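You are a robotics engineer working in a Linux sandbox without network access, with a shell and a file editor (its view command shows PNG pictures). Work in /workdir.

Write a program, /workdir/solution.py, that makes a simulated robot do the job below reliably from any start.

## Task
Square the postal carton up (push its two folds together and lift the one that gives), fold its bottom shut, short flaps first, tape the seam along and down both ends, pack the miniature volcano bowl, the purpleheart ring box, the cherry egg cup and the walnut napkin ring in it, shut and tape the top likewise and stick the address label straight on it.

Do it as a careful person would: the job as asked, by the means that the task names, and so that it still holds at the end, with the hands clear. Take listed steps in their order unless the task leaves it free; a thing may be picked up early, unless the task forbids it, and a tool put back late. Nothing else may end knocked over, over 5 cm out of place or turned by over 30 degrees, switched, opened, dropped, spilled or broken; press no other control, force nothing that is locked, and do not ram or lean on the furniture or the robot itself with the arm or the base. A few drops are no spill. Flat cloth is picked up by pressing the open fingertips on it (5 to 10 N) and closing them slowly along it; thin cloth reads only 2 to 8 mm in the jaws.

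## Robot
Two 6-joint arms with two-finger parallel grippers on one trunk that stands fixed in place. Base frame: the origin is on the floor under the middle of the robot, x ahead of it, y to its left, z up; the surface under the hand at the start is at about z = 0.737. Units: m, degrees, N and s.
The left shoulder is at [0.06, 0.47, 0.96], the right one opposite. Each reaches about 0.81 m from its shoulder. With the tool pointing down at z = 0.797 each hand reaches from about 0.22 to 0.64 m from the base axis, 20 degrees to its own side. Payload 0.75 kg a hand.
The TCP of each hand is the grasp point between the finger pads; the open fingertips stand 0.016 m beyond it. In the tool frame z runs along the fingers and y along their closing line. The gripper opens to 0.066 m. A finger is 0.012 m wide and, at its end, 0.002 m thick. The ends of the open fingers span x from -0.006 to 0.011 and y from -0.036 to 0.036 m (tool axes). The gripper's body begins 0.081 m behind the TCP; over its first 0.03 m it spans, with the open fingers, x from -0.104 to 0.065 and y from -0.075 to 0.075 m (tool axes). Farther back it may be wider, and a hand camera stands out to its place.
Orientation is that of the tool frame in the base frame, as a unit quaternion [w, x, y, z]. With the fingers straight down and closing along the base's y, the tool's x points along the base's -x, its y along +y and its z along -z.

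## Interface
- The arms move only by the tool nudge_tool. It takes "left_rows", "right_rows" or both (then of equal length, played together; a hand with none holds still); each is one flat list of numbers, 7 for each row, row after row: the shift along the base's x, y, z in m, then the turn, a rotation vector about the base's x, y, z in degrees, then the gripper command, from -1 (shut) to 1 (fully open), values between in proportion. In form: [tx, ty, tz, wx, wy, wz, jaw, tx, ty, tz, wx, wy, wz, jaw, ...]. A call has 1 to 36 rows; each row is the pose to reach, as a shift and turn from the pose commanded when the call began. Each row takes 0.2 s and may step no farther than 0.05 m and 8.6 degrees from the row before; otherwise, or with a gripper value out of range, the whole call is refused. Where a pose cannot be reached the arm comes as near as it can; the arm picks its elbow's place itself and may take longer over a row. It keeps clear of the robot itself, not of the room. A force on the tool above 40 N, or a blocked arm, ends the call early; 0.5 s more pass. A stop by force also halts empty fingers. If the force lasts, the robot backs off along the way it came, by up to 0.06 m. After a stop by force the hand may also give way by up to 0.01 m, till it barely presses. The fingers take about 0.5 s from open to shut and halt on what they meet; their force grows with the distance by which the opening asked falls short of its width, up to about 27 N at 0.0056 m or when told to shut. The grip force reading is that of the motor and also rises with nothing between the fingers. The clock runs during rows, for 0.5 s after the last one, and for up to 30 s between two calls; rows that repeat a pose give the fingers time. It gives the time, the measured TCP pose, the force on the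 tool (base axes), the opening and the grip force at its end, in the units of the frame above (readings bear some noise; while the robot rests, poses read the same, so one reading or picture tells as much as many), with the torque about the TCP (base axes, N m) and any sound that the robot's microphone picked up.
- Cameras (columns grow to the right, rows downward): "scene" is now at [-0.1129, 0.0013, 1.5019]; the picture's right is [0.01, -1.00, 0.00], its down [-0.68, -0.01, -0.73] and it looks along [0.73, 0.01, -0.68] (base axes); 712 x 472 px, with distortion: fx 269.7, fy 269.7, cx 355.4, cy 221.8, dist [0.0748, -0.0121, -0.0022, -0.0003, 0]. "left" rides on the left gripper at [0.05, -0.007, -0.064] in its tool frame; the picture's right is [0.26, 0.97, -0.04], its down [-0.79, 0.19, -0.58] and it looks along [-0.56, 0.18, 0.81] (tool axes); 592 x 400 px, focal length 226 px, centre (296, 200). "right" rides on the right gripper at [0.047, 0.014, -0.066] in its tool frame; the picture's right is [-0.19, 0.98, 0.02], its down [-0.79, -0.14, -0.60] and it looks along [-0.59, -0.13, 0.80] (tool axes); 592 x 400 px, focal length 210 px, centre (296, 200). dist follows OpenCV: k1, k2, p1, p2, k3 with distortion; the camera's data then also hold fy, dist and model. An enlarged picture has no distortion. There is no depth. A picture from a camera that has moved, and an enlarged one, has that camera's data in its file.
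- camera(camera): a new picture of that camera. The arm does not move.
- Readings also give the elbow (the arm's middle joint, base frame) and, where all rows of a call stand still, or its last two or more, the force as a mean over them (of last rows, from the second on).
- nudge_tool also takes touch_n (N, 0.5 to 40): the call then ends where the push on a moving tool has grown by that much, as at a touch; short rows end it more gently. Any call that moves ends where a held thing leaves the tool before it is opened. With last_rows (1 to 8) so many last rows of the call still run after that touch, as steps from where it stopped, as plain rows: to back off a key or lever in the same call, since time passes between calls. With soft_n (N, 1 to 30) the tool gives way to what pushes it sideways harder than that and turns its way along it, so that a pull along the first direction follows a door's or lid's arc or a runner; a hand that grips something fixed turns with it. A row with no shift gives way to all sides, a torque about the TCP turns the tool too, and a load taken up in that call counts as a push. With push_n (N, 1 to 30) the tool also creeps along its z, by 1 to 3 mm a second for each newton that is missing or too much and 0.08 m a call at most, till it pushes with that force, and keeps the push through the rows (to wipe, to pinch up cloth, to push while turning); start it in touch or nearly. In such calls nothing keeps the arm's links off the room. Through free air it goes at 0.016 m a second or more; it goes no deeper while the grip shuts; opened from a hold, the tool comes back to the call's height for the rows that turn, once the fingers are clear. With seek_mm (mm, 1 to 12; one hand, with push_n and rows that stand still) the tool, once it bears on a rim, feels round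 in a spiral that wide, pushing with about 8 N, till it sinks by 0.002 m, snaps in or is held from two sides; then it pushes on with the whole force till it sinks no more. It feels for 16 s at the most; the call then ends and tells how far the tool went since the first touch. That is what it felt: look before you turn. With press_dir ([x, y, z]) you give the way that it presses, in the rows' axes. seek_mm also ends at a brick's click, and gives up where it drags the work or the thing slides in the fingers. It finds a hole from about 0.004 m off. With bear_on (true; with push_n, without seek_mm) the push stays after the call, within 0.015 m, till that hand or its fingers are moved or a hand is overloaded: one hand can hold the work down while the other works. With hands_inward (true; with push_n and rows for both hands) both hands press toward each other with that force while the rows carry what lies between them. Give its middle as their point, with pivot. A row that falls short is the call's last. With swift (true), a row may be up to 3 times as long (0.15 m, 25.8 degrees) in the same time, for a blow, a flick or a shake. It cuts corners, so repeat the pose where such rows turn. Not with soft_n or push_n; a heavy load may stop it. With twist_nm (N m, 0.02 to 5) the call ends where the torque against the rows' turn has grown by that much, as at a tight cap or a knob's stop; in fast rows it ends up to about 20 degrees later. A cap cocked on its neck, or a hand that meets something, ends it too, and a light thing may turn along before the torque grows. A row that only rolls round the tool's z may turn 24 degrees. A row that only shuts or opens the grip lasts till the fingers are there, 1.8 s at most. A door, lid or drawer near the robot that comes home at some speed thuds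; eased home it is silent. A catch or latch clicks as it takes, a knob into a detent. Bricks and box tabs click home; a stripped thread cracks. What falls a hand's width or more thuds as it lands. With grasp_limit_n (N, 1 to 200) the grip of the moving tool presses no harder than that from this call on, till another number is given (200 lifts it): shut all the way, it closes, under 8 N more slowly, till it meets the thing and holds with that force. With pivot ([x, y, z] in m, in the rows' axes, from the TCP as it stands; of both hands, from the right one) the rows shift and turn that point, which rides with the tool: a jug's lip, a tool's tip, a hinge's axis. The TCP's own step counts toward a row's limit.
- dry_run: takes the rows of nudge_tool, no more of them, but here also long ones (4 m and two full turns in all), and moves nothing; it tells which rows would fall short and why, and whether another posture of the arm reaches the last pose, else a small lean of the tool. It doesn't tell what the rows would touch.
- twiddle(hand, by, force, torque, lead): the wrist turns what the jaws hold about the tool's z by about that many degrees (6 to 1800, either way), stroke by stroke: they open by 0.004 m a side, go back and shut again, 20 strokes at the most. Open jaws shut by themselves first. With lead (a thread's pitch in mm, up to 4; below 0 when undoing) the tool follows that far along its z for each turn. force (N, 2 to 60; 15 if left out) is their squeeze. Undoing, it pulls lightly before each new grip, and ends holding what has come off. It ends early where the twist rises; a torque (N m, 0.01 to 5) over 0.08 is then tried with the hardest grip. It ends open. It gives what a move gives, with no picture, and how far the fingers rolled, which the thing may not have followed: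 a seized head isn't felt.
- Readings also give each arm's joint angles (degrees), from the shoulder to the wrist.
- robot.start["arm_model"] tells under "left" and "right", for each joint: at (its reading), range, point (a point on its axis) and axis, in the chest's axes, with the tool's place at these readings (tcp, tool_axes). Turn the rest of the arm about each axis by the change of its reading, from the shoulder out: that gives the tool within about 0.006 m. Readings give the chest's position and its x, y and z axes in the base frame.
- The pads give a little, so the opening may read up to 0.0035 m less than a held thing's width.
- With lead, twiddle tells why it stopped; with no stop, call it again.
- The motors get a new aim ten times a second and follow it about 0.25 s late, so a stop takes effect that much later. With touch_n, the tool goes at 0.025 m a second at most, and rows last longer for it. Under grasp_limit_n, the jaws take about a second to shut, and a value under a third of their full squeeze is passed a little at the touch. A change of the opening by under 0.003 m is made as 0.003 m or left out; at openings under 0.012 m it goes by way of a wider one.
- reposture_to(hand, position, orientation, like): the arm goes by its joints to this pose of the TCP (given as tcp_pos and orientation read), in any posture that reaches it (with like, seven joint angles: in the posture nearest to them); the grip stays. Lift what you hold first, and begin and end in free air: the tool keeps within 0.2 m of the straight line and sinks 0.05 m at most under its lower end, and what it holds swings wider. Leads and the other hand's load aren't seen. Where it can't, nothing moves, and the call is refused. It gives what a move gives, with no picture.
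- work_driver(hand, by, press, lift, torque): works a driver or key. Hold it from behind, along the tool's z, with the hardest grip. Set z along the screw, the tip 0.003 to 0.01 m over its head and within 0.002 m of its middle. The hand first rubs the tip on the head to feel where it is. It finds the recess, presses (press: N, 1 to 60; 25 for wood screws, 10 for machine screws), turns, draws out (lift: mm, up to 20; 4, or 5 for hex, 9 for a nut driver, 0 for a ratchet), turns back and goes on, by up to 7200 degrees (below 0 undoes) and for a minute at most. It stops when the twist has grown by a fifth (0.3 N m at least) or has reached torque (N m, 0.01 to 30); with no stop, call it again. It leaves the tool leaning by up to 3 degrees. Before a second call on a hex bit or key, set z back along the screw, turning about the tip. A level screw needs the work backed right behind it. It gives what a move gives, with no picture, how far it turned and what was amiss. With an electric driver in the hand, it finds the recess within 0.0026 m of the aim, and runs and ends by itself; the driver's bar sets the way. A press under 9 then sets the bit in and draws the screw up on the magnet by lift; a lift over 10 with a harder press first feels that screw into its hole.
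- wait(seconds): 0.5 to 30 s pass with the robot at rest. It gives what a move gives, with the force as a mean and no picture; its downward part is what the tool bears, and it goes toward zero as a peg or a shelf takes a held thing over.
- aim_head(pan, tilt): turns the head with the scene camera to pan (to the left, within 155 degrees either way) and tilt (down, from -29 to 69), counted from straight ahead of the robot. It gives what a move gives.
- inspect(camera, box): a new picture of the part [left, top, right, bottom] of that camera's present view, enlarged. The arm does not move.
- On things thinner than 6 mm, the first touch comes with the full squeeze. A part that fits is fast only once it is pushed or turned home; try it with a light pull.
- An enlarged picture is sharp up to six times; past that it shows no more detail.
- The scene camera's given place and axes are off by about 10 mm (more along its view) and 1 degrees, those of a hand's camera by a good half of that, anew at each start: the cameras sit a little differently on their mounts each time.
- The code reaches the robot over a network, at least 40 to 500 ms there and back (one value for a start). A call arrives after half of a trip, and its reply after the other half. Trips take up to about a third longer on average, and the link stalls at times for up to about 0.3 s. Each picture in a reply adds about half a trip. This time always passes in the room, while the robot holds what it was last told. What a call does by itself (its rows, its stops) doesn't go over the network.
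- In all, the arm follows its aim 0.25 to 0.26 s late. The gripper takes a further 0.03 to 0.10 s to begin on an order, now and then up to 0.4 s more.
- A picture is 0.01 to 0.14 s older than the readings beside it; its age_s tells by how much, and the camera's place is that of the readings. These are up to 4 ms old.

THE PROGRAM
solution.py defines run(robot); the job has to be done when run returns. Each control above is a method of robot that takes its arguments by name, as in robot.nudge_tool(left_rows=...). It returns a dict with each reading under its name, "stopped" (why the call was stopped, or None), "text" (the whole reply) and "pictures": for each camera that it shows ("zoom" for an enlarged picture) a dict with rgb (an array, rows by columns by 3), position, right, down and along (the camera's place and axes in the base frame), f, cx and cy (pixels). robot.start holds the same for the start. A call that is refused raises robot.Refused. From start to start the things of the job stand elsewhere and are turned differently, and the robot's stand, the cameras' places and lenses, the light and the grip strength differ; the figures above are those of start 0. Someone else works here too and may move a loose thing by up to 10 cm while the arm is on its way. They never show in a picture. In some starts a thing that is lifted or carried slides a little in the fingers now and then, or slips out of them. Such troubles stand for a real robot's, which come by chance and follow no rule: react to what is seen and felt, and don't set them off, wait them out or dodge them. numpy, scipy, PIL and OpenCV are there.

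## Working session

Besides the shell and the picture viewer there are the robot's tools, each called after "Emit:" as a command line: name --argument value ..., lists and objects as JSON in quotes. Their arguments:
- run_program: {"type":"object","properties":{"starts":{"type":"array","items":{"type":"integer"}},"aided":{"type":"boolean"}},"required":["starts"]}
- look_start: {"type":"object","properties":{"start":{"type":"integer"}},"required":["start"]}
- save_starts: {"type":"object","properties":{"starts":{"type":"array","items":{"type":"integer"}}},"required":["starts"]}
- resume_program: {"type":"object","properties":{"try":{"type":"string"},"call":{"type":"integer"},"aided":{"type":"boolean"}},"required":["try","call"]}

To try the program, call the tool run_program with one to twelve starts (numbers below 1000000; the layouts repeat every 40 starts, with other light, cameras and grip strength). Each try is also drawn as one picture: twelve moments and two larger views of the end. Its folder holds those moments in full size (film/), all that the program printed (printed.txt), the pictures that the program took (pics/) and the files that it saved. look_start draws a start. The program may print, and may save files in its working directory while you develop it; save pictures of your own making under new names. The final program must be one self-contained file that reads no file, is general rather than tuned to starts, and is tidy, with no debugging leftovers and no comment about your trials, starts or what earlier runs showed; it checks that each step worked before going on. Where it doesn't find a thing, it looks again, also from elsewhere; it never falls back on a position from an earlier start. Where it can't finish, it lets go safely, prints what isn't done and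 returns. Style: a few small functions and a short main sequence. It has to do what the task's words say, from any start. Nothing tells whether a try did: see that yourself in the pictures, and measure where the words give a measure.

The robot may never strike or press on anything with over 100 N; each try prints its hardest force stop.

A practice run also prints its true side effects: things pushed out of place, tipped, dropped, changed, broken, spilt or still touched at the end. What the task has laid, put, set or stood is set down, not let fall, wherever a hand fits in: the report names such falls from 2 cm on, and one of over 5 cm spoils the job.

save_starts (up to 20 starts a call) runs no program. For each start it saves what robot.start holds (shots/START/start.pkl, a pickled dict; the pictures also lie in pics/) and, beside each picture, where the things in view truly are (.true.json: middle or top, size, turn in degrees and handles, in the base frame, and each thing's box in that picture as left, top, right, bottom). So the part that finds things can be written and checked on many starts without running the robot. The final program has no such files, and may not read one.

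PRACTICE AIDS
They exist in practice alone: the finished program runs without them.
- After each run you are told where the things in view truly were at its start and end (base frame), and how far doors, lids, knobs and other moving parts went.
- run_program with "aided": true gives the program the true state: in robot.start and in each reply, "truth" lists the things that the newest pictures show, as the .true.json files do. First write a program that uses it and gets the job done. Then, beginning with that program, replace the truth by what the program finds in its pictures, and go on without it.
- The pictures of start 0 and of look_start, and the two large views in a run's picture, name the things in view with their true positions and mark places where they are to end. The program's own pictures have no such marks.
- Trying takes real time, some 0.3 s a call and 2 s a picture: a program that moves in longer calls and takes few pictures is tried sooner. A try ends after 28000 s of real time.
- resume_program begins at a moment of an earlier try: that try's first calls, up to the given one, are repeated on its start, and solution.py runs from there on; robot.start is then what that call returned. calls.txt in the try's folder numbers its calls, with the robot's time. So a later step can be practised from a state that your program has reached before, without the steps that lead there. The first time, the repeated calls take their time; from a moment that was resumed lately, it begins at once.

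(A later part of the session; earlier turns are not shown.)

```bash
cd /workdir/dev; cat core.py plan.py
```

```text
import re
from collections import namedtuple
from itertools import product, takewhile

import cv2
import numpy as np
from numpy.linalg import norm
from scipy.spatial.transform import Rotation as Rot

X, Y, Z = np.eye(3)
SIDE = {"left": 1.0, "right": -1.0}


class Failed(Exception):
    """A step of the job could not be done."""


def unit(v):
    v = np.asarray(v, float)
    return v / norm(v)


def turn(axis, degrees):
    return Rot.from_rotvec(unit(axis) * np.radians(degrees)).as_matrix()


def rotvec(R):
    return np.degrees(Rot.from_matrix(R).as_rotvec())


def tool_axes(along, camera_side):
    """Tool orientation with the fingers along one vector and the camera toward the other."""
    z = unit(along)
    x = unit(camera_side - z * (z @ camera_side))
    return np.column_stack([x, np.cross(z, x), z])


DOWN = tool_axes(-Z, -X)
UPPER, FORE, HAND, KINK = 0.306, 0.300, 0.200, 11.3


def joints(side, p, R, near=None):
    """Joint angles that put the TCP at this pose, or None if it is out of reach."""
    w = p - HAND * R[:, 2] - np.array([0.06, 0.47 * SIDE[side], 0.96])
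    r, d = np.hypot(w[0], w[1]), norm(w)
    if d > UPPER + FORE - 1e-3:
        return None
    yaw = np.degrees(np.arctan2(w[1], w[0]))
    bend = np.degrees(np.arccos((d * d - UPPER ** 2 - FORE ** 2) / (2 * UPPER * FORE)))
    lean = np.degrees(np.arctan2(r, w[2]) - np.arccos((d * d + UPPER ** 2 - FORE ** 2) / (2 * UPPER * d)))
    F = turn(Z, yaw) @ turn(Y, lean + bend - 90)
    M = F.T @ R @ np.array([[0, 0, -1], [0, 1, 0], [1, 0, 0.]])
    a, b, c = Rot.from_matrix(M).as_euler("XYX", degrees=True)
    s = -SIDE[side]
    both = [np.array([s * yaw, lean - KINK, 0, bend + KINK, s * a, b, s * c])
            for a, b, c in ((a, b, c), (a % 360 - 180, -b, c % 360 - 180))]
    return both[0] if near is None else min(both, key=lambda q: np.abs(q - near).sum())


def tool_pose(side, q):
    """Pose of the TCP at these joint angles."""
    s = -SIDE[side]
    upper = turn(Z, s * q[0]) @ turn(Y, q[1] + KINK)
    fore = upper @ turn(Y, q[3] - KINK - 90)
    R = fore @ Rot.from_euler("XYX", [s * q[4], q[5], s * q[6]], degrees=True).as_matrix() @ np.array([[0, 0, 1], [0, 1, 0], [-1, 0, 0.]])
    return np.array([0.06, 0.47 * SIDE[side], 0.96]) + UPPER * upper[:, 2] + FORE * fore[:, 0] + HAND * R[:, 2], R


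LOW = np.array([-175, -104, -999, 2, -175, -105, -175.])
HIGH = np.array([175, 70, 999, 178, 175, 126, 175.])
STIFFNESS = np.array([72, 210, 1, 210, 65, 100, 7.])
SAG = np.array([0, 2.2, 0, 2.0, 4.0, 2.0, 0])
FRICTION = np.array([0.25, 0.03, 0, 0.38, 0.2, 0.1, 0.35])
LOAD_FRICTION = np.array([0, 1.15, 0, 0.3, 0.5, 0.3, 0])
OPEN, SHUT, NO_PUSH = 1.0, -1.0, np.zeros(3)
Pose = namedtuple("Pose", "p R jaw push", defaults=(None, None, None, NO_PUSH))
Tool = namedtuple("Tool", "tip centre weight")
FINGERS = Tool(0.016 * Z, 0 * Z, 0.0)


def tip_at(point, R, jaw=None, push=NO_PUSH):
    """The pose that puts the fingertips at a point, pushing with a force."""
    return Pose(point - 0.016 * R[:, 2], R, jaw, push)


def margin(q):
    """Degrees left to the nearest joint limit."""
    return -99.0 if q is None else float(min((q - LOW).min(), (HIGH - q).min()))


def blend(R0, R1, t):
    return Rot.from_rotvec(np.radians(rotvec(R1 @ R0.T)) * t).as_matrix() @ R0


def strides(a, b, step, swing):
    """How many rows it takes from one pose to another."""
    return max(1, int(np.ceil(max(norm(b.p - a.p) / step, norm(rotvec(b.R @ a.R.T)) / swing, norm(b.push - a.push) / 3))))


def between(a, b, count):
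    return [Pose(a.p + (b.p - a.p) * t, blend(a.R, b.R, t), b.jaw, a.push + (b.push - a.push) * t)
            for t in np.arange(1, count + 1) / count]


class Arm:
    """One arm: its readings, the pose wanted of it, and the pose commanded to get there."""
    tool = FINGERS

    def __init__(self, side, reading):
        self.side, self.trim = side, np.zeros((2, 7))
        self.read(reading)
        self.rest(OPEN)

    def read(self, reply):
        s = self.side
        if s + "_tcp_pos" in reply:
            self.p = np.array(reply[s + "_tcp_pos"], float)
            self.R = Rot.from_quat(np.roll(reply[s + "_orientation"], -1)).as_matrix()
            self.tip = self.p + 0.016 * self.R[:, 2]
            self.force = np.array(reply[s + "_contact_force"], float)
            self.gap = reply[s + "_finger_gap"]
            self.q = np.array(reply[s + "_joint angles"], float)

    def command(self, pose):
        """The pose to command next so that the soft, sticky joints come to rest at the wanted one."""
        q = joints(self.side, pose.p, pose.R, self.last)
        if q is None:
            return pose
        moved = [tool_pose(self.side, q + 0.01 * e) for e in np.eye(7)]
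        tip, mass, load = (np.degrees([p - pose.p + (R - pose.R) @ point for p, R in moved]) / 0.01
                           for point in (self.tool.tip, -0.11 * Z, self.tool.centre))
        strain = np.degrees((tip @ pose.push + load[:, 2] * self.tool.weight) / STIFFNESS)
        self.way, self.last = np.clip(self.way + (q + 0.2 * strain - self.last) / 0.15, -1, 1), q + 0.2 * strain
        q = q + strain + SAG * mass[:, 2] + (FRICTION + LOAD_FRICTION * np.abs(mass[:, 2])) * self.way
        return Pose(*tool_pose(self.side, np.clip(q + (self.trim * self.shares()).sum(0), LOW + 0.3, HIGH - 0.3)), pose.jaw)

    def arc(self, q, jaw, count):
        """The poses on the way to these joint angles, raised where the fingertips would dip."""
        poses = [Pose(*tool_pose(self.side, a), jaw) for a in np.linspace(self.q, q, count + 1)]
        lowest = np.array([p[2] + 0.016 * R[2, 2] - 0.033 * abs(R[2, 1]) for p, R, _, _ in poses])
        lifts = np.maximum(0, np.linspace(lowest[0], lowest[-1], count + 1) - lowest)
        return [next((shifted(pose, share * lift * Z) for share in (1, 0.75, 0.5, 0.25)
                      if margin(joints(self.side, pose.p + share * lift * Z, pose.R)) > 2), pose)
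                for pose, lift in zip(poses[1:], lifts[1:])]

    def shares(self):
        return np.array([1 + self.way, 1 - self.way]) / 2

    def rest(self, jaw):
        """Aim at the pose that the arm is in."""
        self.goal, self.way, self.last = Pose(self.p, self.R, jaw), np.zeros(7), joints(self.side, self.p, self.R, self.q)
        self.last = self.q if self.last is None else self.last
        self.sent = self.command(self.goal)

    def learn(self):
        """After a move in free air, what is missing corrects later moves, mostly those the same way."""
        wanted, got = (joints(self.side, a.p, a.R, self.q) for a in (self.goal, self))
        if wanted is not None and got is not None and abs(got[5]) > 12:
            self.trim = np.clip(self.trim + np.clip(wanted - got, -1, 1) * (0.25 + 0.5 * self.shares()), -2.5, 2.5)


class Rig:
    """The robot with its two arms."""

    def __init__(self, robot):
        self.robot = robot
        self.left, self.right = Arm("left", robot.start), Arm("right", robot.start)

    def call(self, name, **arguments):
        reply = getattr(self.robot, name)(**arguments)
        self.left.read(reply)
        self.right.read(reply)
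        return reply

    def move(self, left=None, right=None, step=0.03, swing=7.0, hold=0, free=False, **options):
        """Straight lines through poses, both hands in step."""
        plan = {arm: w if isinstance(w, list) else [w] for arm, w in ((self.left, left), (self.right, right)) if w}
        rows = {arm: [arm.goal] for arm in plan}
        for i in range(max(map(len, plan.values()))):
            aim = {arm: Pose(*(old if new is None else new for new, old in zip(w[min(i, len(w) - 1)], rows[arm][-1])))
                   for arm, w in plan.items()}
            count = max(strides(rows[arm][-1], aim[arm], step, swing) for arm in plan)
            for arm in plan:
                rows[arm] += between(rows[arm][-1], aim[arm], count)
        self.play({arm: r[1:] + r[-1:] * hold for arm, r in rows.items()}, free, options)

    def swing(self, left=None, right=None, wrist=1, step=0.04):
        """Through free air joint by joint, ending with the wrist bent down (1) or up (-1)."""
        ends, count = {}, 1
        for arm, pose in ((self.left, left), (self.right, right)):
            if pose:
                q = joints(arm.side, pose.p, pose.R, 999.0 * wrist * np.eye(7)[5])
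                if margin(q) < 0:
                    raise Failed(f"a place is out of the {arm.side} arm's reach")
                ends[arm] = q, arm.goal.jaw if pose.jaw is None else pose.jaw
                path = [Pose(*tool_pose(arm.side, a)) for a in np.linspace(arm.q, q, 9)]
                count = max(count, *(strides(a, b, step / 8, 7.5 / 8) for a, b in zip(path, path[1:])))
        self.play({arm: arm.arc(q, jaw, count) for arm, (q, jaw) in ends.items()}, True, {})

    def play(self, poses, free, options):
        rows = {arm: [(arm.goal, arm.sent)] for arm in poses}
        commands = {arm: [arm.command(pose) for pose in poses[arm]] for arm in poses}
        for i in range(len(next(iter(poses.values())))):
            count = max(strides(rows[arm][-1][1], commands[arm][i], 0.049, 8.4) for arm in poses)
            for arm in poses:
                rows[arm] += [(poses[arm][i], c) for c in between(rows[arm][-1][1], commands[arm][i], count)]
        rows = {arm: r[1:] for arm, r in rows.items()}
        while all(rows.values()):
            count = min(len(list(takewhile(lambda row: norm(rotvec(row[1].R @ arm.sent.R.T)) < 140, r[:36])))
                        for arm, r in rows.items())
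            reply = self.call("nudge_tool", **options, **{
                arm.side + "_rows": [float(v) for _, c in r[:count] for v in (*(c.p - arm.sent.p), *rotvec(c.R @ arm.sent.R.T), c.jaw)]
                for arm, r in rows.items()})
            slip = re.search(r"stopped in row (\d+).*left the tool", reply["text"])
            count = min(count, int(slip[1])) if slip else count
            for arm, r in rows.items():
                arm.goal, arm.sent = r[count - 1]
                rows[arm] = r[count:]
            if reply["stopped"] or "out of reach" in reply["text"]:
                for arm in rows:
                    self.stay(arm)
                if not slip or any(arm.goal.jaw == SHUT and arm.gap < 0.001 for arm in rows):
                    raise Failed("a thing slipped from the hand" if slip else "a move was cut short")
                return self.play({arm: [pose for pose, _ in r] for arm, r in rows.items()}, False, options)
        for arm in rows if free else ():
            arm.learn()

    def stay(self, arm):
        """After a move that was cut short, aim at the pose that the arm has got to."""
        arm.rest(arm.goal.jaw)
        c = arm.sent
        try:
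            self.call("reposture_to", hand=arm.side, position=c.p.tolist(), like=arm.q.tolist(),
                      orientation=np.roll(Rot.from_matrix(c.R).as_quat(), 1).tolist())
        except self.robot.Refused as e:
            print('  !! refused', e)
            arm.sent = arm.goal


Solid = namedtuple("Solid", "centre along half round top")
PLATFORM = Solid(np.zeros(3), X, (0.165, 0.7), 0.0, 0.835)
FINGER = np.array([(x * s, y, z, r) for s in (1, -1) for x, y, z, r in (
    (4, 1, 14, 2), (7, 4, 0, 4.5), (9, 7, -15, 7.5), (11, 12, -35, 12), (13, 12, -58, 13))]) / 1000
BODY = np.array([(0, y, z, 18) for y in range(-60, 61, 30) for z in (-89, -118)] + [
    (0, 0, -150, 35), (0, 0, -195, 38), (-42, 0, -125, 18), (-88, 0, -120, 26), (52, 0, -78, 12)]) / 1000


def heading(degrees):
    return turn(Z, degrees) @ X


def axes(along):
    """Level axes: along, to its left, and up."""
    return np.column_stack([along, np.cross(Z, along), Z])


def balls(pose):
    """The hand as a set of balls: their centres and radii."""
    finger = FINGER + [0, (pose.jaw + 1) * 0.0165, 0, 0]
    both = np.vstack([finger, finger * [1, -1, 1, 1], BODY])
    return pose.p + both[:, :3] @ pose.R.T, both[:, 3]


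def distance(points, solid):
    """How far points are from an upright block with rounded corners."""
    d = np.abs((points - solid.centre) @ axes(solid.along))[..., :2] - solid.half
    side = norm(np.maximum(d, 0), axis=-1) + np.minimum(d.max(-1), 0) - solid.round
    over = points[..., 2] - solid.top
    return np.hypot(np.maximum(side, 0), np.maximum(over, 0)) + np.minimum(np.maximum(side, over), 0)


def clearance(pose, solids):
    centres, radii = balls(pose)
    return min((distance(centres, solid) - radii).min() for solid in [PLATFORM, *solids])


def ease(arm, poses, solids=()):
    """Above 0 if the arm reaches these poses and touches nothing; 1 with room to spare."""
    worst = 1.0
    for pose in poses:
        q = joints(arm.side, pose.p, pose.R)
        if margin(q) < 0:
            return -9.0
        worst = min(worst, margin(q) / 10, (q[5] - 15) / 12, (165 - abs(q[4])) / 15, clearance(pose, solids) / 0.015)
    return worst


def shifted(pose, by):
    return pose._replace(p=pose.p + by)


def moved(pose, R, about, to):
    """A pose that rides on a thing which turns about a point and takes that point to another."""
    return pose._replace(p=to + R @ (pose.p - about), R=R @ pose.R, push=R @ pose.push)


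def finger_at(point, R, side, push=NO_PUSH, gap=0.066):
    """The pose that puts the tip of one open finger, that toward a side, at a point."""
    return tip_at(point - gap / 2 * R[:, 1] * np.sign(R[:, 1] @ side), R, gap / 0.033 - 1, push)


def gap(a, b):
    """The level gap from the outline of one block to another block."""
    edge = np.linspace(-1, 1, 13)
    outline = np.array([(*p, 0) for t in edge for s in (-1, 1) for p in ((t, s), (s, t))]) * [*a.half, 0]
    return distance(a.centre + outline @ axes(a.along).T, b._replace(top=9)).min() - a.round
```

```bash
cd /workdir/dev; cat steps.py
```

```text
LONG, SHORT, WALL, FLAP, BOARD = 0.21, 0.15, 0.101, 0.075, 0.004
BENCH, SEAM = np.array([0.40, -0.125, 0]), -18
Carton = namedtuple("Carton", "centre axes angle")


def both(g, pairs, **options):
    g.move(*map(list, zip(*pairs)), **options)


def bearing(v):
    return np.degrees(np.arctan2(v[1], v[0]))


def slope(u, degrees):
    """The direction that rises from a level one by so many degrees."""
    return np.cos(np.radians(degrees)) * u + np.sin(np.radians(degrees)) * Z


def grips(item):
    """Poses in which the open fingers stand on either side of an item, each with its lean."""
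    yaws = range(0, 360, 15) if item.half[0] == 0 else (-15, 0, 15, 165, 180, 195)
    point = item.centre + max(0.007, (item.top - item.centre[2]) * 0.35) * Z
    return [(tip_at(point, turn(Z, bearing(item.along) + yaw) @ turn(Y, lean) @ DOWN, OPEN), abs(lean))
            for yaw in yaws for lean in range(-45, 46, 15)]


def above(pose, height=0.08):
    return shifted(pose, height * Z)._replace(push=NO_PUSH)


def pick(g, arm, grip):
    g.swing(**{arm.side: above(grip)})
    g.move(**{arm.side: above(grip, 0.04)}, free=True)
    g.move(**{arm.side: [grip, grip._replace(jaw=SHUT)]}, step=0.012, hold=3, grasp_limit_n=15)
    held = arm.gap > 0.025
    g.move(**{arm.side: above(grip)._replace(jaw=SHUT if held else OPEN)}, step=0.015)
    return held and arm.gap > 0.025


def put(g, arm, pose):
    g.move(**{arm.side: above(pose, 0.025)._replace(jaw=SHUT)}, step=0.02, free=True)
    g.move(**{arm.side: [pose._replace(jaw=SHUT), pose]}, step=0.008, hold=3, grasp_limit_n=200)
    g.move(**{arm.side: above(pose)}, step=0.015)


def set_aside(g, item, spots, solids):
    """With the left hand, take an item to the nearest good one of these spots on the table."""
    def score(pose):
        return min(ease(g.left, [pose, above(pose)], solids), 0.7)
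    grip, _ = max(grips(item), key=lambda c: score(c[0]) - c[1] / 150)
    place = max((moved(grip, turn(Z, yaw), item.centre, spot) for spot in spots for yaw in range(-90, 91, 30)),
                key=lambda pose: score(pose) - norm(pose.p - grip.p) - norm(pose.R - grip.R) / 30)
    print('aside', item.centre, place.p, score(grip), score(place))
    if pick(g, g.left, grip):
        g.swing(above(place)._replace(jaw=SHUT))
        put(g, g.left, place)


def lying(fold, yaw, angle=2):
    """The carton lying on its front wall, with its left fold at a point of the table."""
    u = heading(yaw)
    return Carton(fold + (LONG * u + SHORT * slope(u, angle)) / 2 + BOARD * Z, axes(u), angle)


def end_wall(carton):
    """From the front wall to the back wall along an end wall."""
    return carton.axes @ slope(X, carton.angle) * SHORT


def diagonal(carton):
    """From the left fold to the right one."""
    return LONG * carton.axes[:, 0] + end_wall(carton)


def footprint(flat):
    return Solid(flat.centre, flat.axes[:, 0], ((LONG + SHORT) / 2, WALL / 2 + FLAP), 0.0, flat.centre[2] + 0.007)


def slide_way(flat, to, count=6):
    """The flat carton on its way to another place; it shifts early and turns late."""
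    return [Carton(flat.centre + t * (2 - t) * (to.centre - flat.centre), blend(flat.axes, to.axes, t * t), flat.angle)
            for t in np.linspace(0, 1, count)]


def on_top(flat, left, force=0.0, up=0.0):
    """Fingertips on top of the flat carton, toward its two folds."""
    top, u = flat.centre + (0.007 + up) * Z, flat.axes[:, 0]
    return (tip_at(top - 0.14 * u, tool_axes(left, -Z), -0.4, -force * Z),
            tip_at(top + 0.06 * u, tool_axes(-Z, heading(-150)), -0.4, -force * Z))


def feel_down(g, arm):
    """Lower a hand bit by bit until it bears on something; gives how far it went."""
    before, start = arm.force[2], arm.goal.p[2]
    while arm.force[2] < max(before, 0) + 5 and arm.goal.p[2] > start - 0.02:
        g.move(**{arm.side: shifted(arm.goal, -0.0025 * Z)})
    return start - arm.goal.p[2]


def slide(g, flat, to):
    """Press on the flat carton with both hands and slide it to another place."""
    way = slide_way(flat, to, 9)
    left = max((slope(heading(yaw), -pitch) for pitch in (75, 60, 45) for yaw in (-100, -85, -30, -15)),
               key=lambda left: ease(g.left, [on_top(t, left)[0] for t in way]))
    g.swing(*on_top(flat, left, up=0.08))
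    both(g, [on_top(flat, left, up=0.02)], free=True)
    both(g, [on_top(t, left, 5, -0.003) for t in way], step=0.008)
    both(g, [on_top(to, left), on_top(to, left, up=0.08)])


def on_folds(carton, angle, force=0.0, out=0.0, up=(0, 0), tilt=11):
    """The corner of one left finger in the left fold, the flanks of the right fingers on the right fold.

    That finger stands on the table, so its tilt sets its corner to the crease's height. From square on,
    the right hand bears down so that the table alone holds the carton."""
    u, v, _ = carton.axes.T
    left = carton.centre - diagonal(carton) / 2 - BOARD * Z
    right = left + LONG * u + SHORT * slope(u, angle)
    t = np.interp(angle, (15, 70), (0, 1))
    R = turn(Z, 55 * max(0, 1 - 1.7 * t)) @ turn(v, (tilt - 44) * t * t - tilt) @ turn(u, -32 * (1 - t * t)) @ tool_axes(-Z, -u)
    return (finger_at(left - (0.008 + out) * u + (0.002 + 0.003 * t + up[0]) * Z, R, v, force * (0.5 - 0.4 * t) * u),
            tip_at(right + (0.008 + 0.012 * t + out) * u + (up[1] - 0.004 - 0.004 * t) * Z, turn(v, -26 * t) @ tool_axes(-Z, u), 0.3,
                   -force * slope(u, np.interp(angle, (0, 80, 92, 110), (0, 32, 72, 85)))))


def strength(point):
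    """How hard the right arm can push sideways at a point before it counts as blocked."""
    return min(27, 0.052 * STIFFNESS[0] / norm(point[:2] - (0.06, -0.47)) ** 2)


def square_up(g, carton, tilt, over):
    """Push the folds together and lift the right one, which gives, so far over that the walls spring back to square."""
    def go(*steps):
        both(g, [on_folds(carton, max(angle, carton.angle), force, out, up, tilt) for angle, force, out in steps], step=0.008, swing=5)

    def go_right(*steps):
        g.move(right=[on_folds(carton, angle, force, 0, up)[1] for angle, force in steps], step=0.006)
    g.swing(*on_folds(carton, carton.angle, 0, 0.008, (0.08, 0.08), tilt))
    both(g, [on_folds(carton, carton.angle, 0, 0.008, (z, z), tilt) for z in (0.02, 0.008)], free=True)
    up = 0.008 - feel_down(g, g.left), 0
    if carton.angle < 4:
        feel_down(g, g.right)
        up = up[0], g.right.p[2] + 0.003 - on_folds(carton, carton.angle)[1].p[2]
    go((0, 0, 0.008), (0, 8, 0))
    span = norm(g.left.tip - g.right.tip)
    for force in (13, 18, 21, 23, 25, 27) if carton.angle < 4 else (14,):
        go((8, force, 0))
        if norm(g.right.sent.p - g.right.p) > 0.053 or norm(g.right.force) > 23:
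            break
    print('up', up, 'most', force, 'span', span); tell(g, ('left wall',))
    go((12, force - 2, 0), (17, 18, 0), (24, 13, 0), (40, 7, 0))
    print('span', norm(g.left.tip - g.right.tip)); tell(g, ('left wall',))
    if norm(g.left.tip - g.right.tip) > span + 0.012:
        go((20, 6, 0), (0, 4, 0), (0, 0, 0.005))
        raise Failed("the carton did not open")
    go((55, 5, 0), (70, 4, 0), (80, 4, 0), (92, 10, 0))
    errs(g); look(g)
    g.move([above(shifted(g.left.goal, -0.01 * carton.axes[:, 0]), 0.06), above(shifted(g.left.goal, -0.15 * carton.axes[:, 0]), 0.16)])
    errs(g); look(g)
    go_right(*((angle, 9) for angle in np.linspace(100, over, 5)))
    g.call("wait", seconds=10); errs(g); look(g)
    go_right((125, 5), (110, 3), (100, 0))
    g.move(right=above(shifted(g.right.goal, 0.04 * carton.axes[:, 0])), step=0.015)


def squaring_place(g, flat, fixed, items):
    """The place for squaring that the hands reach well and that asks for the least moving about."""
    def score(to):
        hands = [on_folds(to, 2, out=0.008), on_folds(to, 45), on_folds(to, 90), (on_folds(to, 90)[0], on_folds(to, 142)[1])]
        room = min(ease(arm, poses, fixed) for arm, poses in zip((g.left, g.right), zip(*hands)))
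        if room < 0:
            return room - 9
        gaps = [min(gap(footprint(t), solid) for solid in [PLATFORM, *fixed]) for t in slide_way(flat, to)]
        return (min(room, 0.6) + 50 * min(0, min(gaps) - min(gaps[0], 0.015), *(leaning_room(to, solid) for solid in fixed))
                + strength(hands[0][1].p) / 20 - 0.15 * sum(hinders(item, flat, to) for item in items) - 0.1 * (to is not flat)
                - norm(to.centre - flat.centre) - norm(to.axes - flat.axes) / 5)
    return max([flat] + [Carton(np.array([x, y, flat.centre[2]]), axes(heading(yaw)), flat.angle)
                         for x in np.arange(0.36, 0.45, 0.02) for y in np.arange(-0.26, -0.05, 0.02)
                         for yaw in (bearing(flat.axes[:, 0]), -90, -75, -60)], key=score)


def leaning_room(flat, solid):
    """How far a block is from the left wall when that leans out past square."""
    reach = min(0.125, 1.35 * (solid.top - flat.centre[2] + 0.012))
    return gap(solid, footprint(flat._replace(centre=flat.centre - reach * flat.axes[:, 0]))) - 0.008


def hinders(item, flat, to):
    """Whether an item stands in the way of sliding the carton to a place and squaring it there."""
    return (min(clearance(on_folds(to, angle, out=0.015)[0], [item]) for angle in (2, 45, 90)) < 0.008 or leaning_room(to, item) < 0
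            or to is not flat and min(gap(item, footprint(t)) for t in slide_way(flat, to)[1:]) < 0.008)


def bench_place(table, fixed):
    """Where the carton stands for folding, taping and packing."""
    places = [Solid(BENCH + [x, y, table], heading(SEAM), (LONG / 2 + BOARD, SHORT / 2 + BOARD), 0.0, table + WALL + FLAP)
              for x in (0, -0.01, -0.02) for y in np.arange(-0.04, 0.05, 0.01)]
    return max(places, key=lambda place: 2 * min(0.035, *(gap(place, solid) for solid in fixed)) - norm((place.centre - BENCH)[:2]))


def on_end(foot, yaw, angle=90):
    """The carton standing on its top flaps."""
    return Carton(foot + (FLAP + WALL / 2) * Z, axes(heading(yaw)) @ turn(X, -90), angle)


def stand(g, carton, to):
    """Take the open carton by a long bottom flap and stand it at another place."""
    u, v, w = carton.axes.T
    hinge = carton.centre + (end_wall(carton) + BOARD * w) / 2 - (WALL / 2 + BOARD) * v

    def way(bend, yaw):
        grip = tip_at(hinge - 0.038 * v, turn(w, yaw) @ tool_axes(v, u), SHUT)
        bent, edge = moved(grip, turn(u, -bend), hinge, hinge), hinge - FLAP * v
        around = moved(grip, turn(u, -bend), edge, edge + min(bend, 25) * 0.0006 * w)._replace(jaw=OPEN)
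        return [shifted(around, -0.06 * around.R[:, 2]), around, bent, moved(grip, to.axes @ carton.axes.T, carton.centre, to.centre)]
    bend, yaw = max(product(range(0, 41, 5), (-20, 0, 20, 40)), key=lambda c: min(ease(g.right, way(*c)), 0.8) - c[0] / 200 - c[1] / 1000)
    near, around, bent, last = way(bend, yaw)
    print('stand', bend, yaw, ease(g.right, way(bend, yaw)))
    g.swing(right=above(near, 0.05))
    g.move(right=near, free=True)
    g.move(right=around, step=0.015)
    errs(g); look(g)
    g.move(right=bent, step=0.015, hold=1)
    errs(g); look(g)
    hanging = moved(last, turn(Z, bearing(u) - bearing(to.axes[:, 0])), last.p, [*(bent.p + last.p)[:2] / 2, last.p[2] + 0.07])
    g.move(right=[above(bent, 0.04), hanging, above(last, 0.07), above(last, 0.015)], step=0.02, free=True)
    errs(g); look(g)
    g.move(right=[last, last._replace(jaw=0)], step=0.008, hold=2)
    g.move(right=above(g.right.goal))
```

```bash
cd /workdir/dev; cat steps2.py; cat true.py dev0.py; cat e4.py e5.py e6.py e7.py mk4.sh mk5.sh
```

```text
def on_flap(hinge, inward, angle, radius, force):
    """A point on the outside of a flap that is folded in by an angle, and the push that folds it on."""
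    along, push = slope(inward, 90 - angle), slope(inward, -angle)
    return hinge + radius * along - BOARD * push, force * push


def on_short_flaps(rim, seam, angle, radius, force=0.0, gap=0.066):
    """One finger of each hand on a short flap; the other comes down outside the end wall."""
    poses = []
    for s in (1, -1):
        side = s * np.cross(Z, seam)
        point, push = on_flap(rim - s * LONG / 2 * seam - 0.012 * side, s * seam, angle, radius, force)
        poses.append(finger_at(point, tool_axes(slope(-side, -64), side), s * seam, push, gap))
    return poses


def fold_short_flaps(g, rim, seam):
    """Fold both short flaps in so far that they spring back to level."""
    def go(*steps, **options):
        both(g, [on_short_flaps(rim, seam, *step) for step in steps], **options)
    g.swing(*on_short_flaps(rim, seam, -15, 0.1))
    go((-25, 0.06), free=True)
    go((0, 0.055, 1), (20, 0.052, 4), (45, 0.05, 5), (70, 0.046, 5), (95, 0.042, 5), step=0.007); errs(g); look(g, ('flap', 'postal'))
    go((125, 0.042, 5), (138, 0.044, 5, 0.052), (146, 0.045, 3, 0.036), (156, 0.046, 0, 0.024), step=0.007, hold=3)
    g.call("wait", seconds=7); errs(g); look(g, ('flap', 'postal')); print(g.left.gap, g.right.gap)
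    go((125, 0.044, 0), (90, 0.044), (15, 0.075), step=0.015)
    both(g, [[shifted(arm.goal, SIDE[arm.side] * out * np.cross(Z, seam) + 0.035 * Z) for arm in (g.left, g.right)] for out in (0.04, 0.16)])


def on_long_flaps(rim, seam, angle, radius, force=0.0):
    """Both open fingers of each hand on a long flap."""
    poses = []
    for inward in (np.cross(seam, Z), np.cross(Z, seam)):
        point, push = on_flap(rim - SHORT / 2 * inward + BOARD * Z - 0.025 * seam, inward, angle, radius, force)
        poses.append(tip_at(point, tool_axes(slope(inward, -32), -Z), OPEN, push))
    return poses


def fold_long_flaps(g, rim, seam):
    """Fold both long flaps in, which also turns the box to suit the hands."""
    def go(seam, *steps, **options):
        both(g, [on_long_flaps(rim, seam, *step) for step in steps], **options)
    g.swing(*on_long_flaps(rim, seam, -45, 0.13))
    go(seam, (-55, 0.07), free=True)
    go(seam, (-25, 0.058), (-5, 0.058), step=0.007)
    go(heading(SEAM), (0, 0.058, 3), (20, 0.058, 6), (45, 0.058, 6), (70, 0.056, 6), (90, 0.052, 7), step=0.007)
    g.call("wait", seconds=6); errs(g); look(g, ('flap', 'postal'))
    go(heading(SEAM), (70, 0.056), (20, 0.07), (-45, 0.13), step=0.015)


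def astride(lid, seam, force=0.0):
    """One left finger on each long flap, at the near end of the seam."""
    return tip_at(lid - 0.055 * seam + 0.002 * Z, tool_axes(slope(seam, -44), -Z), OPEN, -force * Z)


def beside(lid, seam, force=0.0):
    """Both left fingers on the left long flap, clear of the tape."""
    left = np.cross(Z, seam)
    return tip_at(lid + 0.056 * left - 0.015 * seam + 0.002 * Z, tool_axes(slope(-left, -32), -Z), OPEN, -force * Z)


def press(g, pose):
    g.move(above(pose, 0.06), free=True)
    g.move([pose._replace(push=pose.push / 2), pose], step=0.008)


Frame = namedtuple("Frame", "p R")
ROLLER, NOSE, GRIP = np.array([[0.141, -0.05, 0.029], [0.153, -0.05, 0], [-0.05, -0.017, 0.023]])
GUN = Tool(np.array([0.144, 0.033, 0.137]), np.array([0.085, -0.02, 0.085]), 4.4)


def on_gun(gun, droop, slip=0.0):
    """The right hand on the handle of the tape gun, which has its nose on the table and droops by an angle."""
    nose = gun.p + gun.R @ NOSE
    point = nose + gun.R @ turn(Y, droop) @ (GRIP - slip * X - NOSE)
    return Pose(point, tool_axes(-Z, gun.R[:, 0]), SHUT)


def wrist_within(pose, sign):
    """The pose with the wrist rolled one way round, and short of its stop."""
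    q = joints("right", pose.p, pose.R)
    q[6] = sign * min(sign * q[6] % 360, 173)
    return pose._replace(R=tool_pose("right", q)[1])


def gun_way(gun, slip=0.0):
    first = on_gun(gun, 0)
    sign = np.sign(joints("right", first.p, first.R)[6])
    way = [wrist_within(on_gun(gun, droop, slip), sign) for droop in (0, 12, 24, 36, 48)]
    return way + [shifted(way[-1], 0.04 * Z), way[0]._replace(p=way[0].p + 0.3 * Z)]


CARRY = Pose(np.array([0.4, -0.45, 1.12]), DOWN, SHUT)


def take_gun(g, gun):
    way = gun_way(gun)
    g.swing(right=CARRY._replace(jaw=OPEN))
    g.swing(right=above(way[0], 0.15)._replace(jaw=OPEN))
    g.move(right=above(way[0], 0.045)._replace(jaw=0.6), free=True)
    g.move(right=[way[0]._replace(jaw=0.6), way[0]], step=0.012, hold=3, grasp_limit_n=10)
    print('gap', g.right.gap)
    g.right.tool = GUN
    g.move(right=way[1:6], step=0.015, hold=5)
    g.move(right=way[5:], step=0.02, grasp_limit_n=200)
    g.swing(right=CARRY)


def put_gun(g, gun):
    way = gun_way(gun, 0.012)[::-1]
    g.move(right=CARRY)
    g.swing(right=way[0])
    g.move(right=way[1:3], step=0.02)
    g.right.tool = FINGERS
    g.move(right=way[3:], step=0.012, grasp_limit_n=10); errs(g); snap(g, gun.p, .2, ('gun',))
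    g.move(right=way[-1]._replace(jaw=0.6), hold=2, grasp_limit_n=200)
    g.move(right=above(g.right.goal, 0.15))
    g.swing(right=CARRY._replace(jaw=OPEN))


def rolling(held, lid, seam, along, height, tilt, ahead=0.0, down=0.0):
    """The pose that puts the gun's roller so far along the seam toward the robot, with the handle tilted ahead."""
    way, side = -seam, np.cross(seam, Z)
    nose = slope(way, -90 - tilt)
    R = np.column_stack([nose, np.cross(side, nose), side]) @ held.R.T
    return Pose(lid + along * way + height * Z - R @ (held.p + held.R @ ROLLER), R, SHUT, ahead * way - down * Z)


def tape(g, held, lid, seam):
    """Roll tape up the far end, along the seam and down the near end, and cut it there."""
    def go(*steps, **options):
        g.move(right=[rolling(held, lid, seam, *step) for step in steps], **{"step": 0.006, **options}); gun_note(g, lid, seam)
    g.move(right=shifted(rolling(held, lid, seam, -0.14, 0.01, 6), 0.14 * np.cross(seam, Z)), step=0.02)
    go((-0.145, -0.02, 6), (-0.14, -0.055, 6), step=0.015, free=True)
    go((-0.121, -0.058, 6, 0), (-0.121, -0.058, 6, 6.5))
    go((-0.121, -0.008, 6, 6.5))
    go((-0.121, 0.0, 6, 1), (-0.117, 0.018, 10), (-0.1, 0.018, 10), (-0.098, 0.012, 10, 0, 10))
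    go((-0.02, 0.012, 0, 1, 10))
    g.move([above(g.left.goal, 0.03), above(shifted(g.left.goal, 0.09 * np.cross(Z, seam)), 0.06)], step=0.015)
    press(g, beside(lid, seam, 10))
    go((0.06, 0.012, 10, 1, 10), (0.1, 0.012, 20, 0, 9))
    go((0.1, 0.012, 62, 0, 4))
    go((0.115, 0.011, 62, 0, 2), (0.123, 0.004, 62), (0.121, -0.004, 62, -6))
    go((0.121, -0.06, 62, -6))
    go((0.121, -0.06, 40, -5))
    go((0.121, -0.06, 25, -4))
    go((0.16, -0.05, 25), (0.16, 0.08, 25), step=0.015)


def on_walls(point, seam, roll, force=0.0, out=0.0, pitch=7):
    """The open fingers of both hands on the long walls; they grip only when nearly square to them."""
    left = np.cross(Z, seam)
    return [tip_at(point + s * (SHORT / 2 + BOARD + out) * left, tool_axes(slope(-s * left, -pitch), slope(-seam, 18 - roll)), 0.6, -s * force * left)
            for s in (1, -1)]


def tip_over(g, foot, seam, half, ahead, to):
    """Squeeze the box, so far ahead of its middle, and tip it onto the face that is toward the robot."""
    point, height, way = foot + ahead * seam + 0.13 * Z, half + ahead, []
    for t in np.linspace(0, 1, 10):
        place = (1 - t) * (foot + ahead * seam) + t * to + (0.018 + slope(X, 90 * t) @ (0.13, 0, height)) * Z
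        way.append(on_walls(place, unit((1 - t) * seam + t * heading(SEAM)), 90 * t, 8))
    g.swing(*on_walls(point + 0.06 * Z, seam, 0, 0, 0.06, 20))
    both(g, [on_walls(point, seam, 0, 0, 0.015)], free=True)
    both(g, [on_walls(point, seam, 0), on_walls(point, seam, 0, 8)], step=0.008)
    both(g, way + [on_walls(to + height * Z, heading(SEAM), 90, force) for force in (8, 0)], step=0.012, swing=5); errs(g); look(g)
    both(g, [on_walls(to + (height + up) * Z, heading(SEAM), 90, 0, out, pitch) for up, out, pitch in ((0.005, 0.015, 10), (0.1, 0.06, 20))])


def in_long_flaps(rim, seam, angle, radius, force=0.0):
    """One finger of each hand on the inside of a long flap."""
    poses = []
    for inward, pitch in ((np.cross(seam, Z), 55), (np.cross(Z, seam), 75)):
        point, push = on_flap(rim - SHORT / 2 * inward + BOARD * Z, inward, angle, radius, 1)
        poses.append(finger_at(point + BOARD * push, tool_axes(slope(seam, -pitch), -seam), inward, -force * push))
    return poses


def spread(g, rim, seam):
    """Bend the long flaps outward to make room for the hand."""
    def go(*steps, **options):
        both(g, [in_long_flaps(rim, seam, *step) for step in steps], **options)
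    g.swing(*in_long_flaps(rim, seam, 0, 0.12))
    go((10, 0.09), (20, 0.055), free=True)
    go((0, 0.052, 1), (-20, 0.052, 6), (-45, 0.052, 6), (-65, 0.052, 6), step=0.007)
    g.call("wait", seconds=5); errs(g); look(g, ('flap', 'postal'))
    go((-30, 0.055), (0, 0.08), (0, 0.12))
ITEMS=('miniature volcano bowl','purpleheart ring box','cherry egg cup','walnut napkin ring')
def solids_of(truth,T):
    out={}
    for n,t in truth.items():
        if 'size' not in t or 'centre' not in t or 'postal' in n or n in('duster',): continue
        c=V(*t['centre'][:2],T); a=heading(t.get('yaw',0)); top=t['foot_top_z'][1]; M=axes(a); s=t['size']
        if 'gun' in n:
            out['handle']=Solid(c+M@V(-.089,-.017,0),a,(.064,.011),0,T+.044); out['roll']=Solid(c+M@V(.038,.009,0),a,(0,0),.053,top); out['roller']=Solid(c+M@V(.12,-.04,0),a,(.02,.01),.012,top)
        elif any(k in n for k in('ring','cup')): out[n]=Solid(c,a,(0,0),s[0]/2,top)
        elif 'bowl' in n: out[n]=Solid(c,a,((s[0]-s[1])/2,0),s[1]/2,top)
        else: out[n]=Solid(c,a,(s[0]/2,s[1]/2 if 'leaflet' not in n else .03),0,top)
    return out
def split(g):
    S=solids_of(g.truth,g.T); return [s for n,s in S.items() if n not in ITEMS],{n:S[n] for n in ITEMS}
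def survey(g):
    g.call('aim_head', pan=-10, tilt=52)
    g.swing(Pose(V(.5,.25,1.0),DOWN),Pose(V(.5,-.5,1.0),DOWN))
    g.swing(Pose(V(.3,.3,1.0),DOWN),Pose(V(.3,-.62,1.0),DOWN))
    g.swing(Pose(V(.4,.1,1.0),DOWN),Pose(V(.4,-.3,1.0),DOWN))
    g.T=g.truth['postal carton']['foot_top_z'][0]
    print('missing',[k for k in (*ITEMS,'tape gun','label feeder','address label','screw rack') if k not in g.truth])
    pickle.dump(g.truth,open('truth.pkl','wb'))
def errs(g): print('     ',[(fmt((a.p-a.goal.p)*1000))+' F '+fmt(a.force) for a in (g.left,g.right)])
def look(g,keys=('postal','left wall')): snap(g,V(.42,-.15,.85),.19,keys)
def mock(g): return type(g.robot).__name__=='Mock'
def see(g,expect=None):
    look(g)
    if mock(g) and expect: return expect
    t=g.truth['postal carton']; w=max((g.truth[k] for k in('left wall','right wall','back wall') if k in g.truth),key=lambda w:w['n'],default=dict(now=2,name=''))
    a=180-w['now'] if 'back' in w['name'] else w['now']; M=axes(heading(t['yaw']))
    if expect and abs(expect.axes[2,1])>.5: M=M@turn(X,90*expect.axes[2,1])
    r=Carton(V(*t['centre'])+M[:,2]*BOARD/2,M,a); r=r._replace(centre=r.centre+end_wall(r)/2)
    if expect: print('   off',fmt((r.centre-expect.centre)*1000),fmt(rotvec(r.axes@expect.axes.T)),r.angle); assert r.angle<30 or abs(r.centre[2]-expect.centre[2])<.03
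    return r
def park(g): g.swing(Pose(V(.3,.3,1.05),DOWN),Pose(V(.36,-.36,1.08),DOWN))
def run(robot):
    try: main(Rig(robot))
    except Exception: print(traceback.format_exc()[-200:])

def see_box(g,expect=None):
    look(g,('flap','postal','left wall'))
    if mock(g): return (expect,heading(SEAM))
    t=g.truth['postal carton']; i=g.truth['inside']; u=heading(t['yaw']); u=u*np.sign(u[0])
    P=[V(*g.truth[k]['centre']) for k in('postal carton','back wall')] if g.truth['back wall']['n']==g.n else [V(*i['top'][:2],t['centre'][2])]
    print('  box',np.mean(P,0),round(bearing(u)),len(P),i['n']==g.n)
    return np.mean(P,0),u
def see_gun(g):
    t=g.truth['tape gun']; return Frame(V(*t['centre'][:2],g.T),axes(heading(t['yaw'])))
G0=turn(Y,-48)@np.diag([1,-1,-1.])
def see_held(g):
    a=g.right
    if not mock(g): zoom(g,a.p-.08*Z,.2)
    if mock(g) or g.truth['tape gun']['n']!=g.n: print('no gun'); return Frame(V(.145,.03,.143)-G0@ROLLER,G0)
    c,G=gun_true(g,a.R@G0); h=Frame(a.R.T@(c-.029*G[:,2]-a.p),a.R.T@G); print('held',fmt((h.p+h.R@ROLLER)*1000),fmt(rotvec(h.R@G0.T))); return h
def gun_note(g,lid,seam):
    a=g.right; zoom(g,lid-.03*Z,.13)
    if mock(g) or g.truth['tape gun']['n']!=g.n: return
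    c,G=gun_true(g,a.R@G0); r=c+G@(ROLLER-.029*Z); B=axes(-seam); x=B.T@G[:,0]; z=B.T@G[:,2]
    print('  roller',fmt(B.T@(r-lid)*1000),'phi',fmt([np.degrees(np.arctan2(x[0],-x[2]))]),'skew,roll',fmt(np.degrees(z[[0,2]])),'tool',fmt(a.R.T@(r-a.p)*1000),'F',fmt(B.T@a.force))

import json, pickle, builtins, traceback
_calls = open('calls.pkl', 'wb'); _log = open('log.txt', 'w')
np.set_printoptions(precision=4, suppress=True, linewidth=200)
def print(*a, **k): builtins.print(*a, file=_log, flush=True)
def V(*a): return np.array(a, float)
def fmt(v): return ' '.join(f'{x:.0f}' for x in v)
import io
STATE = None; _states = open('states.pkl', 'wb')
class _Pk(pickle.Pickler):
    def persistent_id(self, o):
        return o.__name__ if isinstance(o, type) and globals().get(o.__name__) is o else None
class _Un(pickle.Unpickler):
    def persistent_load(self, k): return globals()[k]
_Rig = Rig
class Rig(_Rig):
    verbose = True
    def __init__(self, robot):
        self.truth = {}; self.n = 0
        super().__init__(robot)
        self.note(robot.start)
        pickle.dump({k: v for k, v in robot.start.items() if k != 'pictures'}, open('start.pkl', 'wb'))
        for a in (self.left, self.right):
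            j = SHUT if robot.start[a.side + '_grip_force'] > 8 else a.gap / .033 - 1
            a.goal = a.goal._replace(jaw=min(j, 1)); a.sent = a.sent._replace(jaw=min(j, 1))
        if STATE: self.__dict__.update(_Un(io.BytesIO(STATE)).load()); self.note(robot.start)
    def dump(self):
        b = io.BytesIO(); _Pk(b).dump({k: v for k, v in self.__dict__.items() if k not in ('robot', 'cam', 'verbose')})
        pickle.dump((self.n, b.getvalue()), _states); _states.flush()
    def note(self, r):
        tr = r.get("truth")
        if tr:
            for t in (tr['things'] if isinstance(tr, dict) else tr):
                t['n'] = self.n
                self.truth[t['name'].replace('postal carton ', '').replace('red tape', 'tape')] = t
    def call(self, name, **kw):
        self.dump(); self.n += 1
        r = super().call(name, **kw); self.note(r)
        pickle.dump((name, kw, {k: v for k, v in r.items() if k != 'pictures'}), _calls); _calls.flush()
        self.dump()
        if name not in ('inspect', 'camera'):
            extra = [l[:190] for l in r['text'].split('\n') if l and not l.startswith(('left_', 'right_', 'left joints', 'right joints', 'chest', 'head', 'clock', 'stops so far'))]
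            if extra: print('  !', self.n, extra)
        return r
    def play(self, poses, free, options):
        for a in poses:
            q = a.q; worst = 99; sing = 99
            for P in poses[a]:
                q2 = joints(a.side, P.p, P.R, q); worst = min(worst, margin(q2)); q = q if q2 is None else q2; sing = min(sing, abs(q[5]))
            if worst < 1 or sing < 10: print('  !! limit', self.n + 1, a.side, round(worst), 'sing', round(sing), fmt(q))
        ok = super().play(poses, free, options)
        self.dump()
        if self.verbose:
            for a in poses: self.say(a)
        return ok
    def say(self, a):
        print(f"[{self.n}] {a.side[0]} tip {fmt(a.tip*1000)} err {fmt((a.p-a.goal.p)*1000)} rot {fmt(rotvec(a.R@a.goal.R.T))} F {fmt(a.force)} gap {a.gap*1000:.1f} q {fmt(a.q[[0,1,3,4,5,6]])}")
    def show(self, *keys):
        for k, t in self.truth.items():
            if t['n'] == self.n and any(s in k for s in keys):
                print('  T', self.n, k, {a: b for a, b in t.items() if a not in ('name', 'box', 'n')})
def _project(cam, P):
    d = np.asarray(P, float) - cam['position']
    x, y, z = d @ cam['right'], d @ cam['down'], d @ cam['along']
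    x, y = x / z, y / z
    if 'dist' in cam:
        k1, k2, p1, p2, k3 = cam['dist']; r2 = x * x + y * y; s = 1 + k1 * r2 + k2 * r2 * r2 + k3 * r2 ** 3
        x, y = x * s + 2 * p1 * x * y + p2 * (r2 + 2 * x * x), y * s + p1 * (r2 + 2 * y * y) + 2 * p2 * x * y
    return np.stack([cam['cx'] + cam['f'] * x, cam['cy'] + cam.get('fy', cam['f']) * y], -1)
def zoom(g, P, half):
    if not hasattr(g, 'cam'): g.cam = g.call('camera', camera='scene')['pictures']['scene']
    c = _project(g.cam, P); h = half * g.cam['f'] / ((P - g.cam['position']) @ g.cam['along'])
    return g.call('inspect', camera='scene', box=[int(c[0] - 1.5 * h), int(c[1] - h), int(c[0] + 1.5 * h), int(c[1] + h)])['pictures']['zoom']
def tell(g, keys=('postal carton', 'wall', 'flap')):
    out = []
    for k, t in g.truth.items():
        if t['n'] == g.n and any(s in k for s in keys):
            out.append(''.join(w[0] for w in k.split()) + f":{t['now']:.0f}" if 'now' in t else f"{k} {t.get('centre')} yaw {t.get('yaw')} tilt {t.get('tilt')}")
    print('  T', g.n, ' '.join(sorted(out)))
def snap(g, P=None, half=0.2, keys=('postal carton', 'wall', 'flap')):
    zoom(g, V(.45, -.13, .83) if P is None else P, half); tell(g, keys)
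def dirv(deg): return V(np.cos(np.radians(deg)), np.sin(np.radians(deg)), 0)
def lean(toward, deg): return -Z * np.cos(np.radians(deg)) + toward * np.sin(np.radians(deg))
def frame(g):
    t = g.truth['postal carton']; u = dirv(t['yaw']); return V(*t['centre'][:2], g.T), u, np.cross(Z, u)
def flat_axes(toward, deg, cam):
    side = np.cross(Z, toward); return tool_axes(lean(toward, deg), side * np.sign(side @ cam))
def gun_true(g, guess):
    from scipy.optimize import least_squares
    t = g.truth['tape gun']; c = V(*t['centre']); h = V(*t['handles'][0]) - c
    def res(w):
        R = Rot.from_rotvec(w).as_matrix() @ guess
        return np.r_[(R @ V(-.093, -.018, 0) - h) / .0006, (np.degrees(np.arccos(np.clip(R[2, 2], -1, 1))) - t['tilt']) / .4, (np.abs(R[2]) @ V(.307, .125, .058) - np.diff(t['foot_top_z'])) / .001, np.cross(R[:,1],g.right.R[:,1]) * 40]
    return c, Rot.from_rotvec(min((least_squares(res, g.right.R[:,1]*k + 1e-3) for k in (-.7,0,.7)),key=lambda r:r.cost).x).as_matrix() @ guess
def stage_a(g):
    g.verbose=False; survey(g); fixed,items=split(g); c=see(g)
    to=squaring_place(g,c,fixed,items.values()); g.bench=bench=bench_place(g.T,fixed); print('place',to.centre,fmt((to.centre-c.centre)*1000),fmt([bearing(c.axes[:,0]),bearing(to.axes[:,0])]),bench.centre)
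    bad=lambda i: hinders(i,c,to) or gap(i,bench)<.03
    for n,item in items.items():
        if bad(item):
            others=fixed+[s for k,s in items.items() if k!=n]
            spots=[p for p in (V(x,y,g.T) for x in np.arange(.3,.51,.02) for y in np.arange(0,.31,.02)) if min(distance(p,s._replace(top=9)) for s in others+[footprint(c)])>.045 and not bad(item._replace(centre=p,round=.035))]
            set_aside(g,item,spots,others+[footprint(c)]); g.swing(Pose(V(.3,.3,1.0),DOWN),Pose(V(.4,-.3,.95),DOWN)); zoom(g,V(.4,.12,.75),.12); items[n]=split(g)[1][n]
    if to is not c: slide(g,c,to); c=see(g,to)
    square_up(g,c,11,142); c=see(g,lying(c.centre-diagonal(c)/2-BOARD*Z,bearing(c.axes[:,0]),90))
    assert c.angle>75
    park(g); to=on_end(bench.centre,SEAM-180,c.angle); stand(g,c,to); g.c=c=see(g,to)
def main(g):
    stage_a(g); c=g.c
    fold_short_flaps(g,c.centre+(WALL/2-.003)*Z,-c.axes[:,0]); look(g,('flap','postal','left wall'))

def main(g):
    g.verbose=False; c=g.c if hasattr(g,'c') else see(g,on_end(g.bench.centre,160)); gun=see_gun(g)
    fold_short_flaps(g,c.centre+(WALL/2-.003)*Z,-c.axes[:,0]); c,u=see_box(g,c.centre)
    fold_long_flaps(g,c+(WALL/2-.003)*Z,u); c,u=see_box(g,c); lid=c+(WALL/2+.004)*Z
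    g.swing(above(astride(lid,u),.07)); press(g,astride(lid,u,11)); c,u=see_box(g,c); lid=c+(WALL/2+.004)*Z
    take_gun(g,gun); held=see_held(g)
    tape(g,held,lid,u)
    g.move(above(g.left.goal)); put_gun(g,gun); print(gun.p,bearing(gun.R[:,0])); snap(g,gun.p,.2,('gun',)); c,u=see_box(g,c)
    turn_over(g,c,u,g.bench); see_box(g,c)

def main(g):
    g.verbose=False; gun=Frame(V(.531,-.439,g.T),axes(heading(2))); c,u=V(.4125,-.13,.873),heading(-17); lid=c+(WALL/2+.004)*Z
    g.right.tool=GUN; held=see_held(g)
    tape(g,held,lid,u)
    g.move(above(g.left.goal)); put_gun(g,gun); c,u=see_box(g,c)
    for ang,pitch,F in((180,-35,8),(180,-20,8),(0,35,6)):
        at=lambda p,f,out=0: on_walls(p,axes(u)@turn(Y,ang),pitch,f,out)
        g.swing(*(above(p,.08) for p in at(c,0,.09))); both(g,[at(c,0,.02)],free=True)
        both(g,[at(c,0),at(c,F)],step=.008); errs(g)
        both(g,[at(c+.025*Z,F)],step=.004); errs(g); look(g)
        g.call('wait',seconds=2); look(g)
        both(g,[at(c,F),at(c,0),at(c,0,.02),at(c+.08*Z,0,.09)],step=.01)

def main(g):
    g.verbose=False; c,u=V(.4125,-.13,g.T),heading(-16); B=g.bench.centre; e=heading(SEAM)
    tip_over(g,c,u,.109,.012,B-.025*e); c=B-.02*e; snap(g,c+.13*Z,.15)
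    if not mock(g): c=(V(*g.truth['postal carton']['centre'])+V(*g.truth['back wall']['centre']))/2; print(c,B-.02*e); c[2]=g.T
    tip_over(g,c,e,.0545,.032,B-.02*e); c,u=see_box(g,B+.0545*Z)
    both(g,[[above(a.goal,.08) for a in (g.left,g.right)]])
    spread(g,c+(WALL/2-.003)*Z,u); see_box(g,c)
#!/bin/bash
# usage: mk4.sh file starts...
cd /workdir/dev; ./mk.sh core.py plan.py dev0.py true.py steps.py steps2.py $1; shift
for s in "$@"; do echo == $s; python3 mock.py $s | grep -v done | head -${N:-4}; grep -E "${G:-place|aside}|Error|Failed" /tmp/log.txt | sed -e 's/array//g' -e 's/Tube//g' -e 's/, angle=2[.0]*//g'; done
#!/bin/bash
# usage: mk5.sh RUN CALL file
cd /workdir/dev; ./res.py $1 $2; ./mk.sh core.py plan.py dev0.py st.py true.py steps.py steps2.py $3; python3 mock.py $1 $2; grep -E "Error|Failed|line" /tmp/log.txt
```

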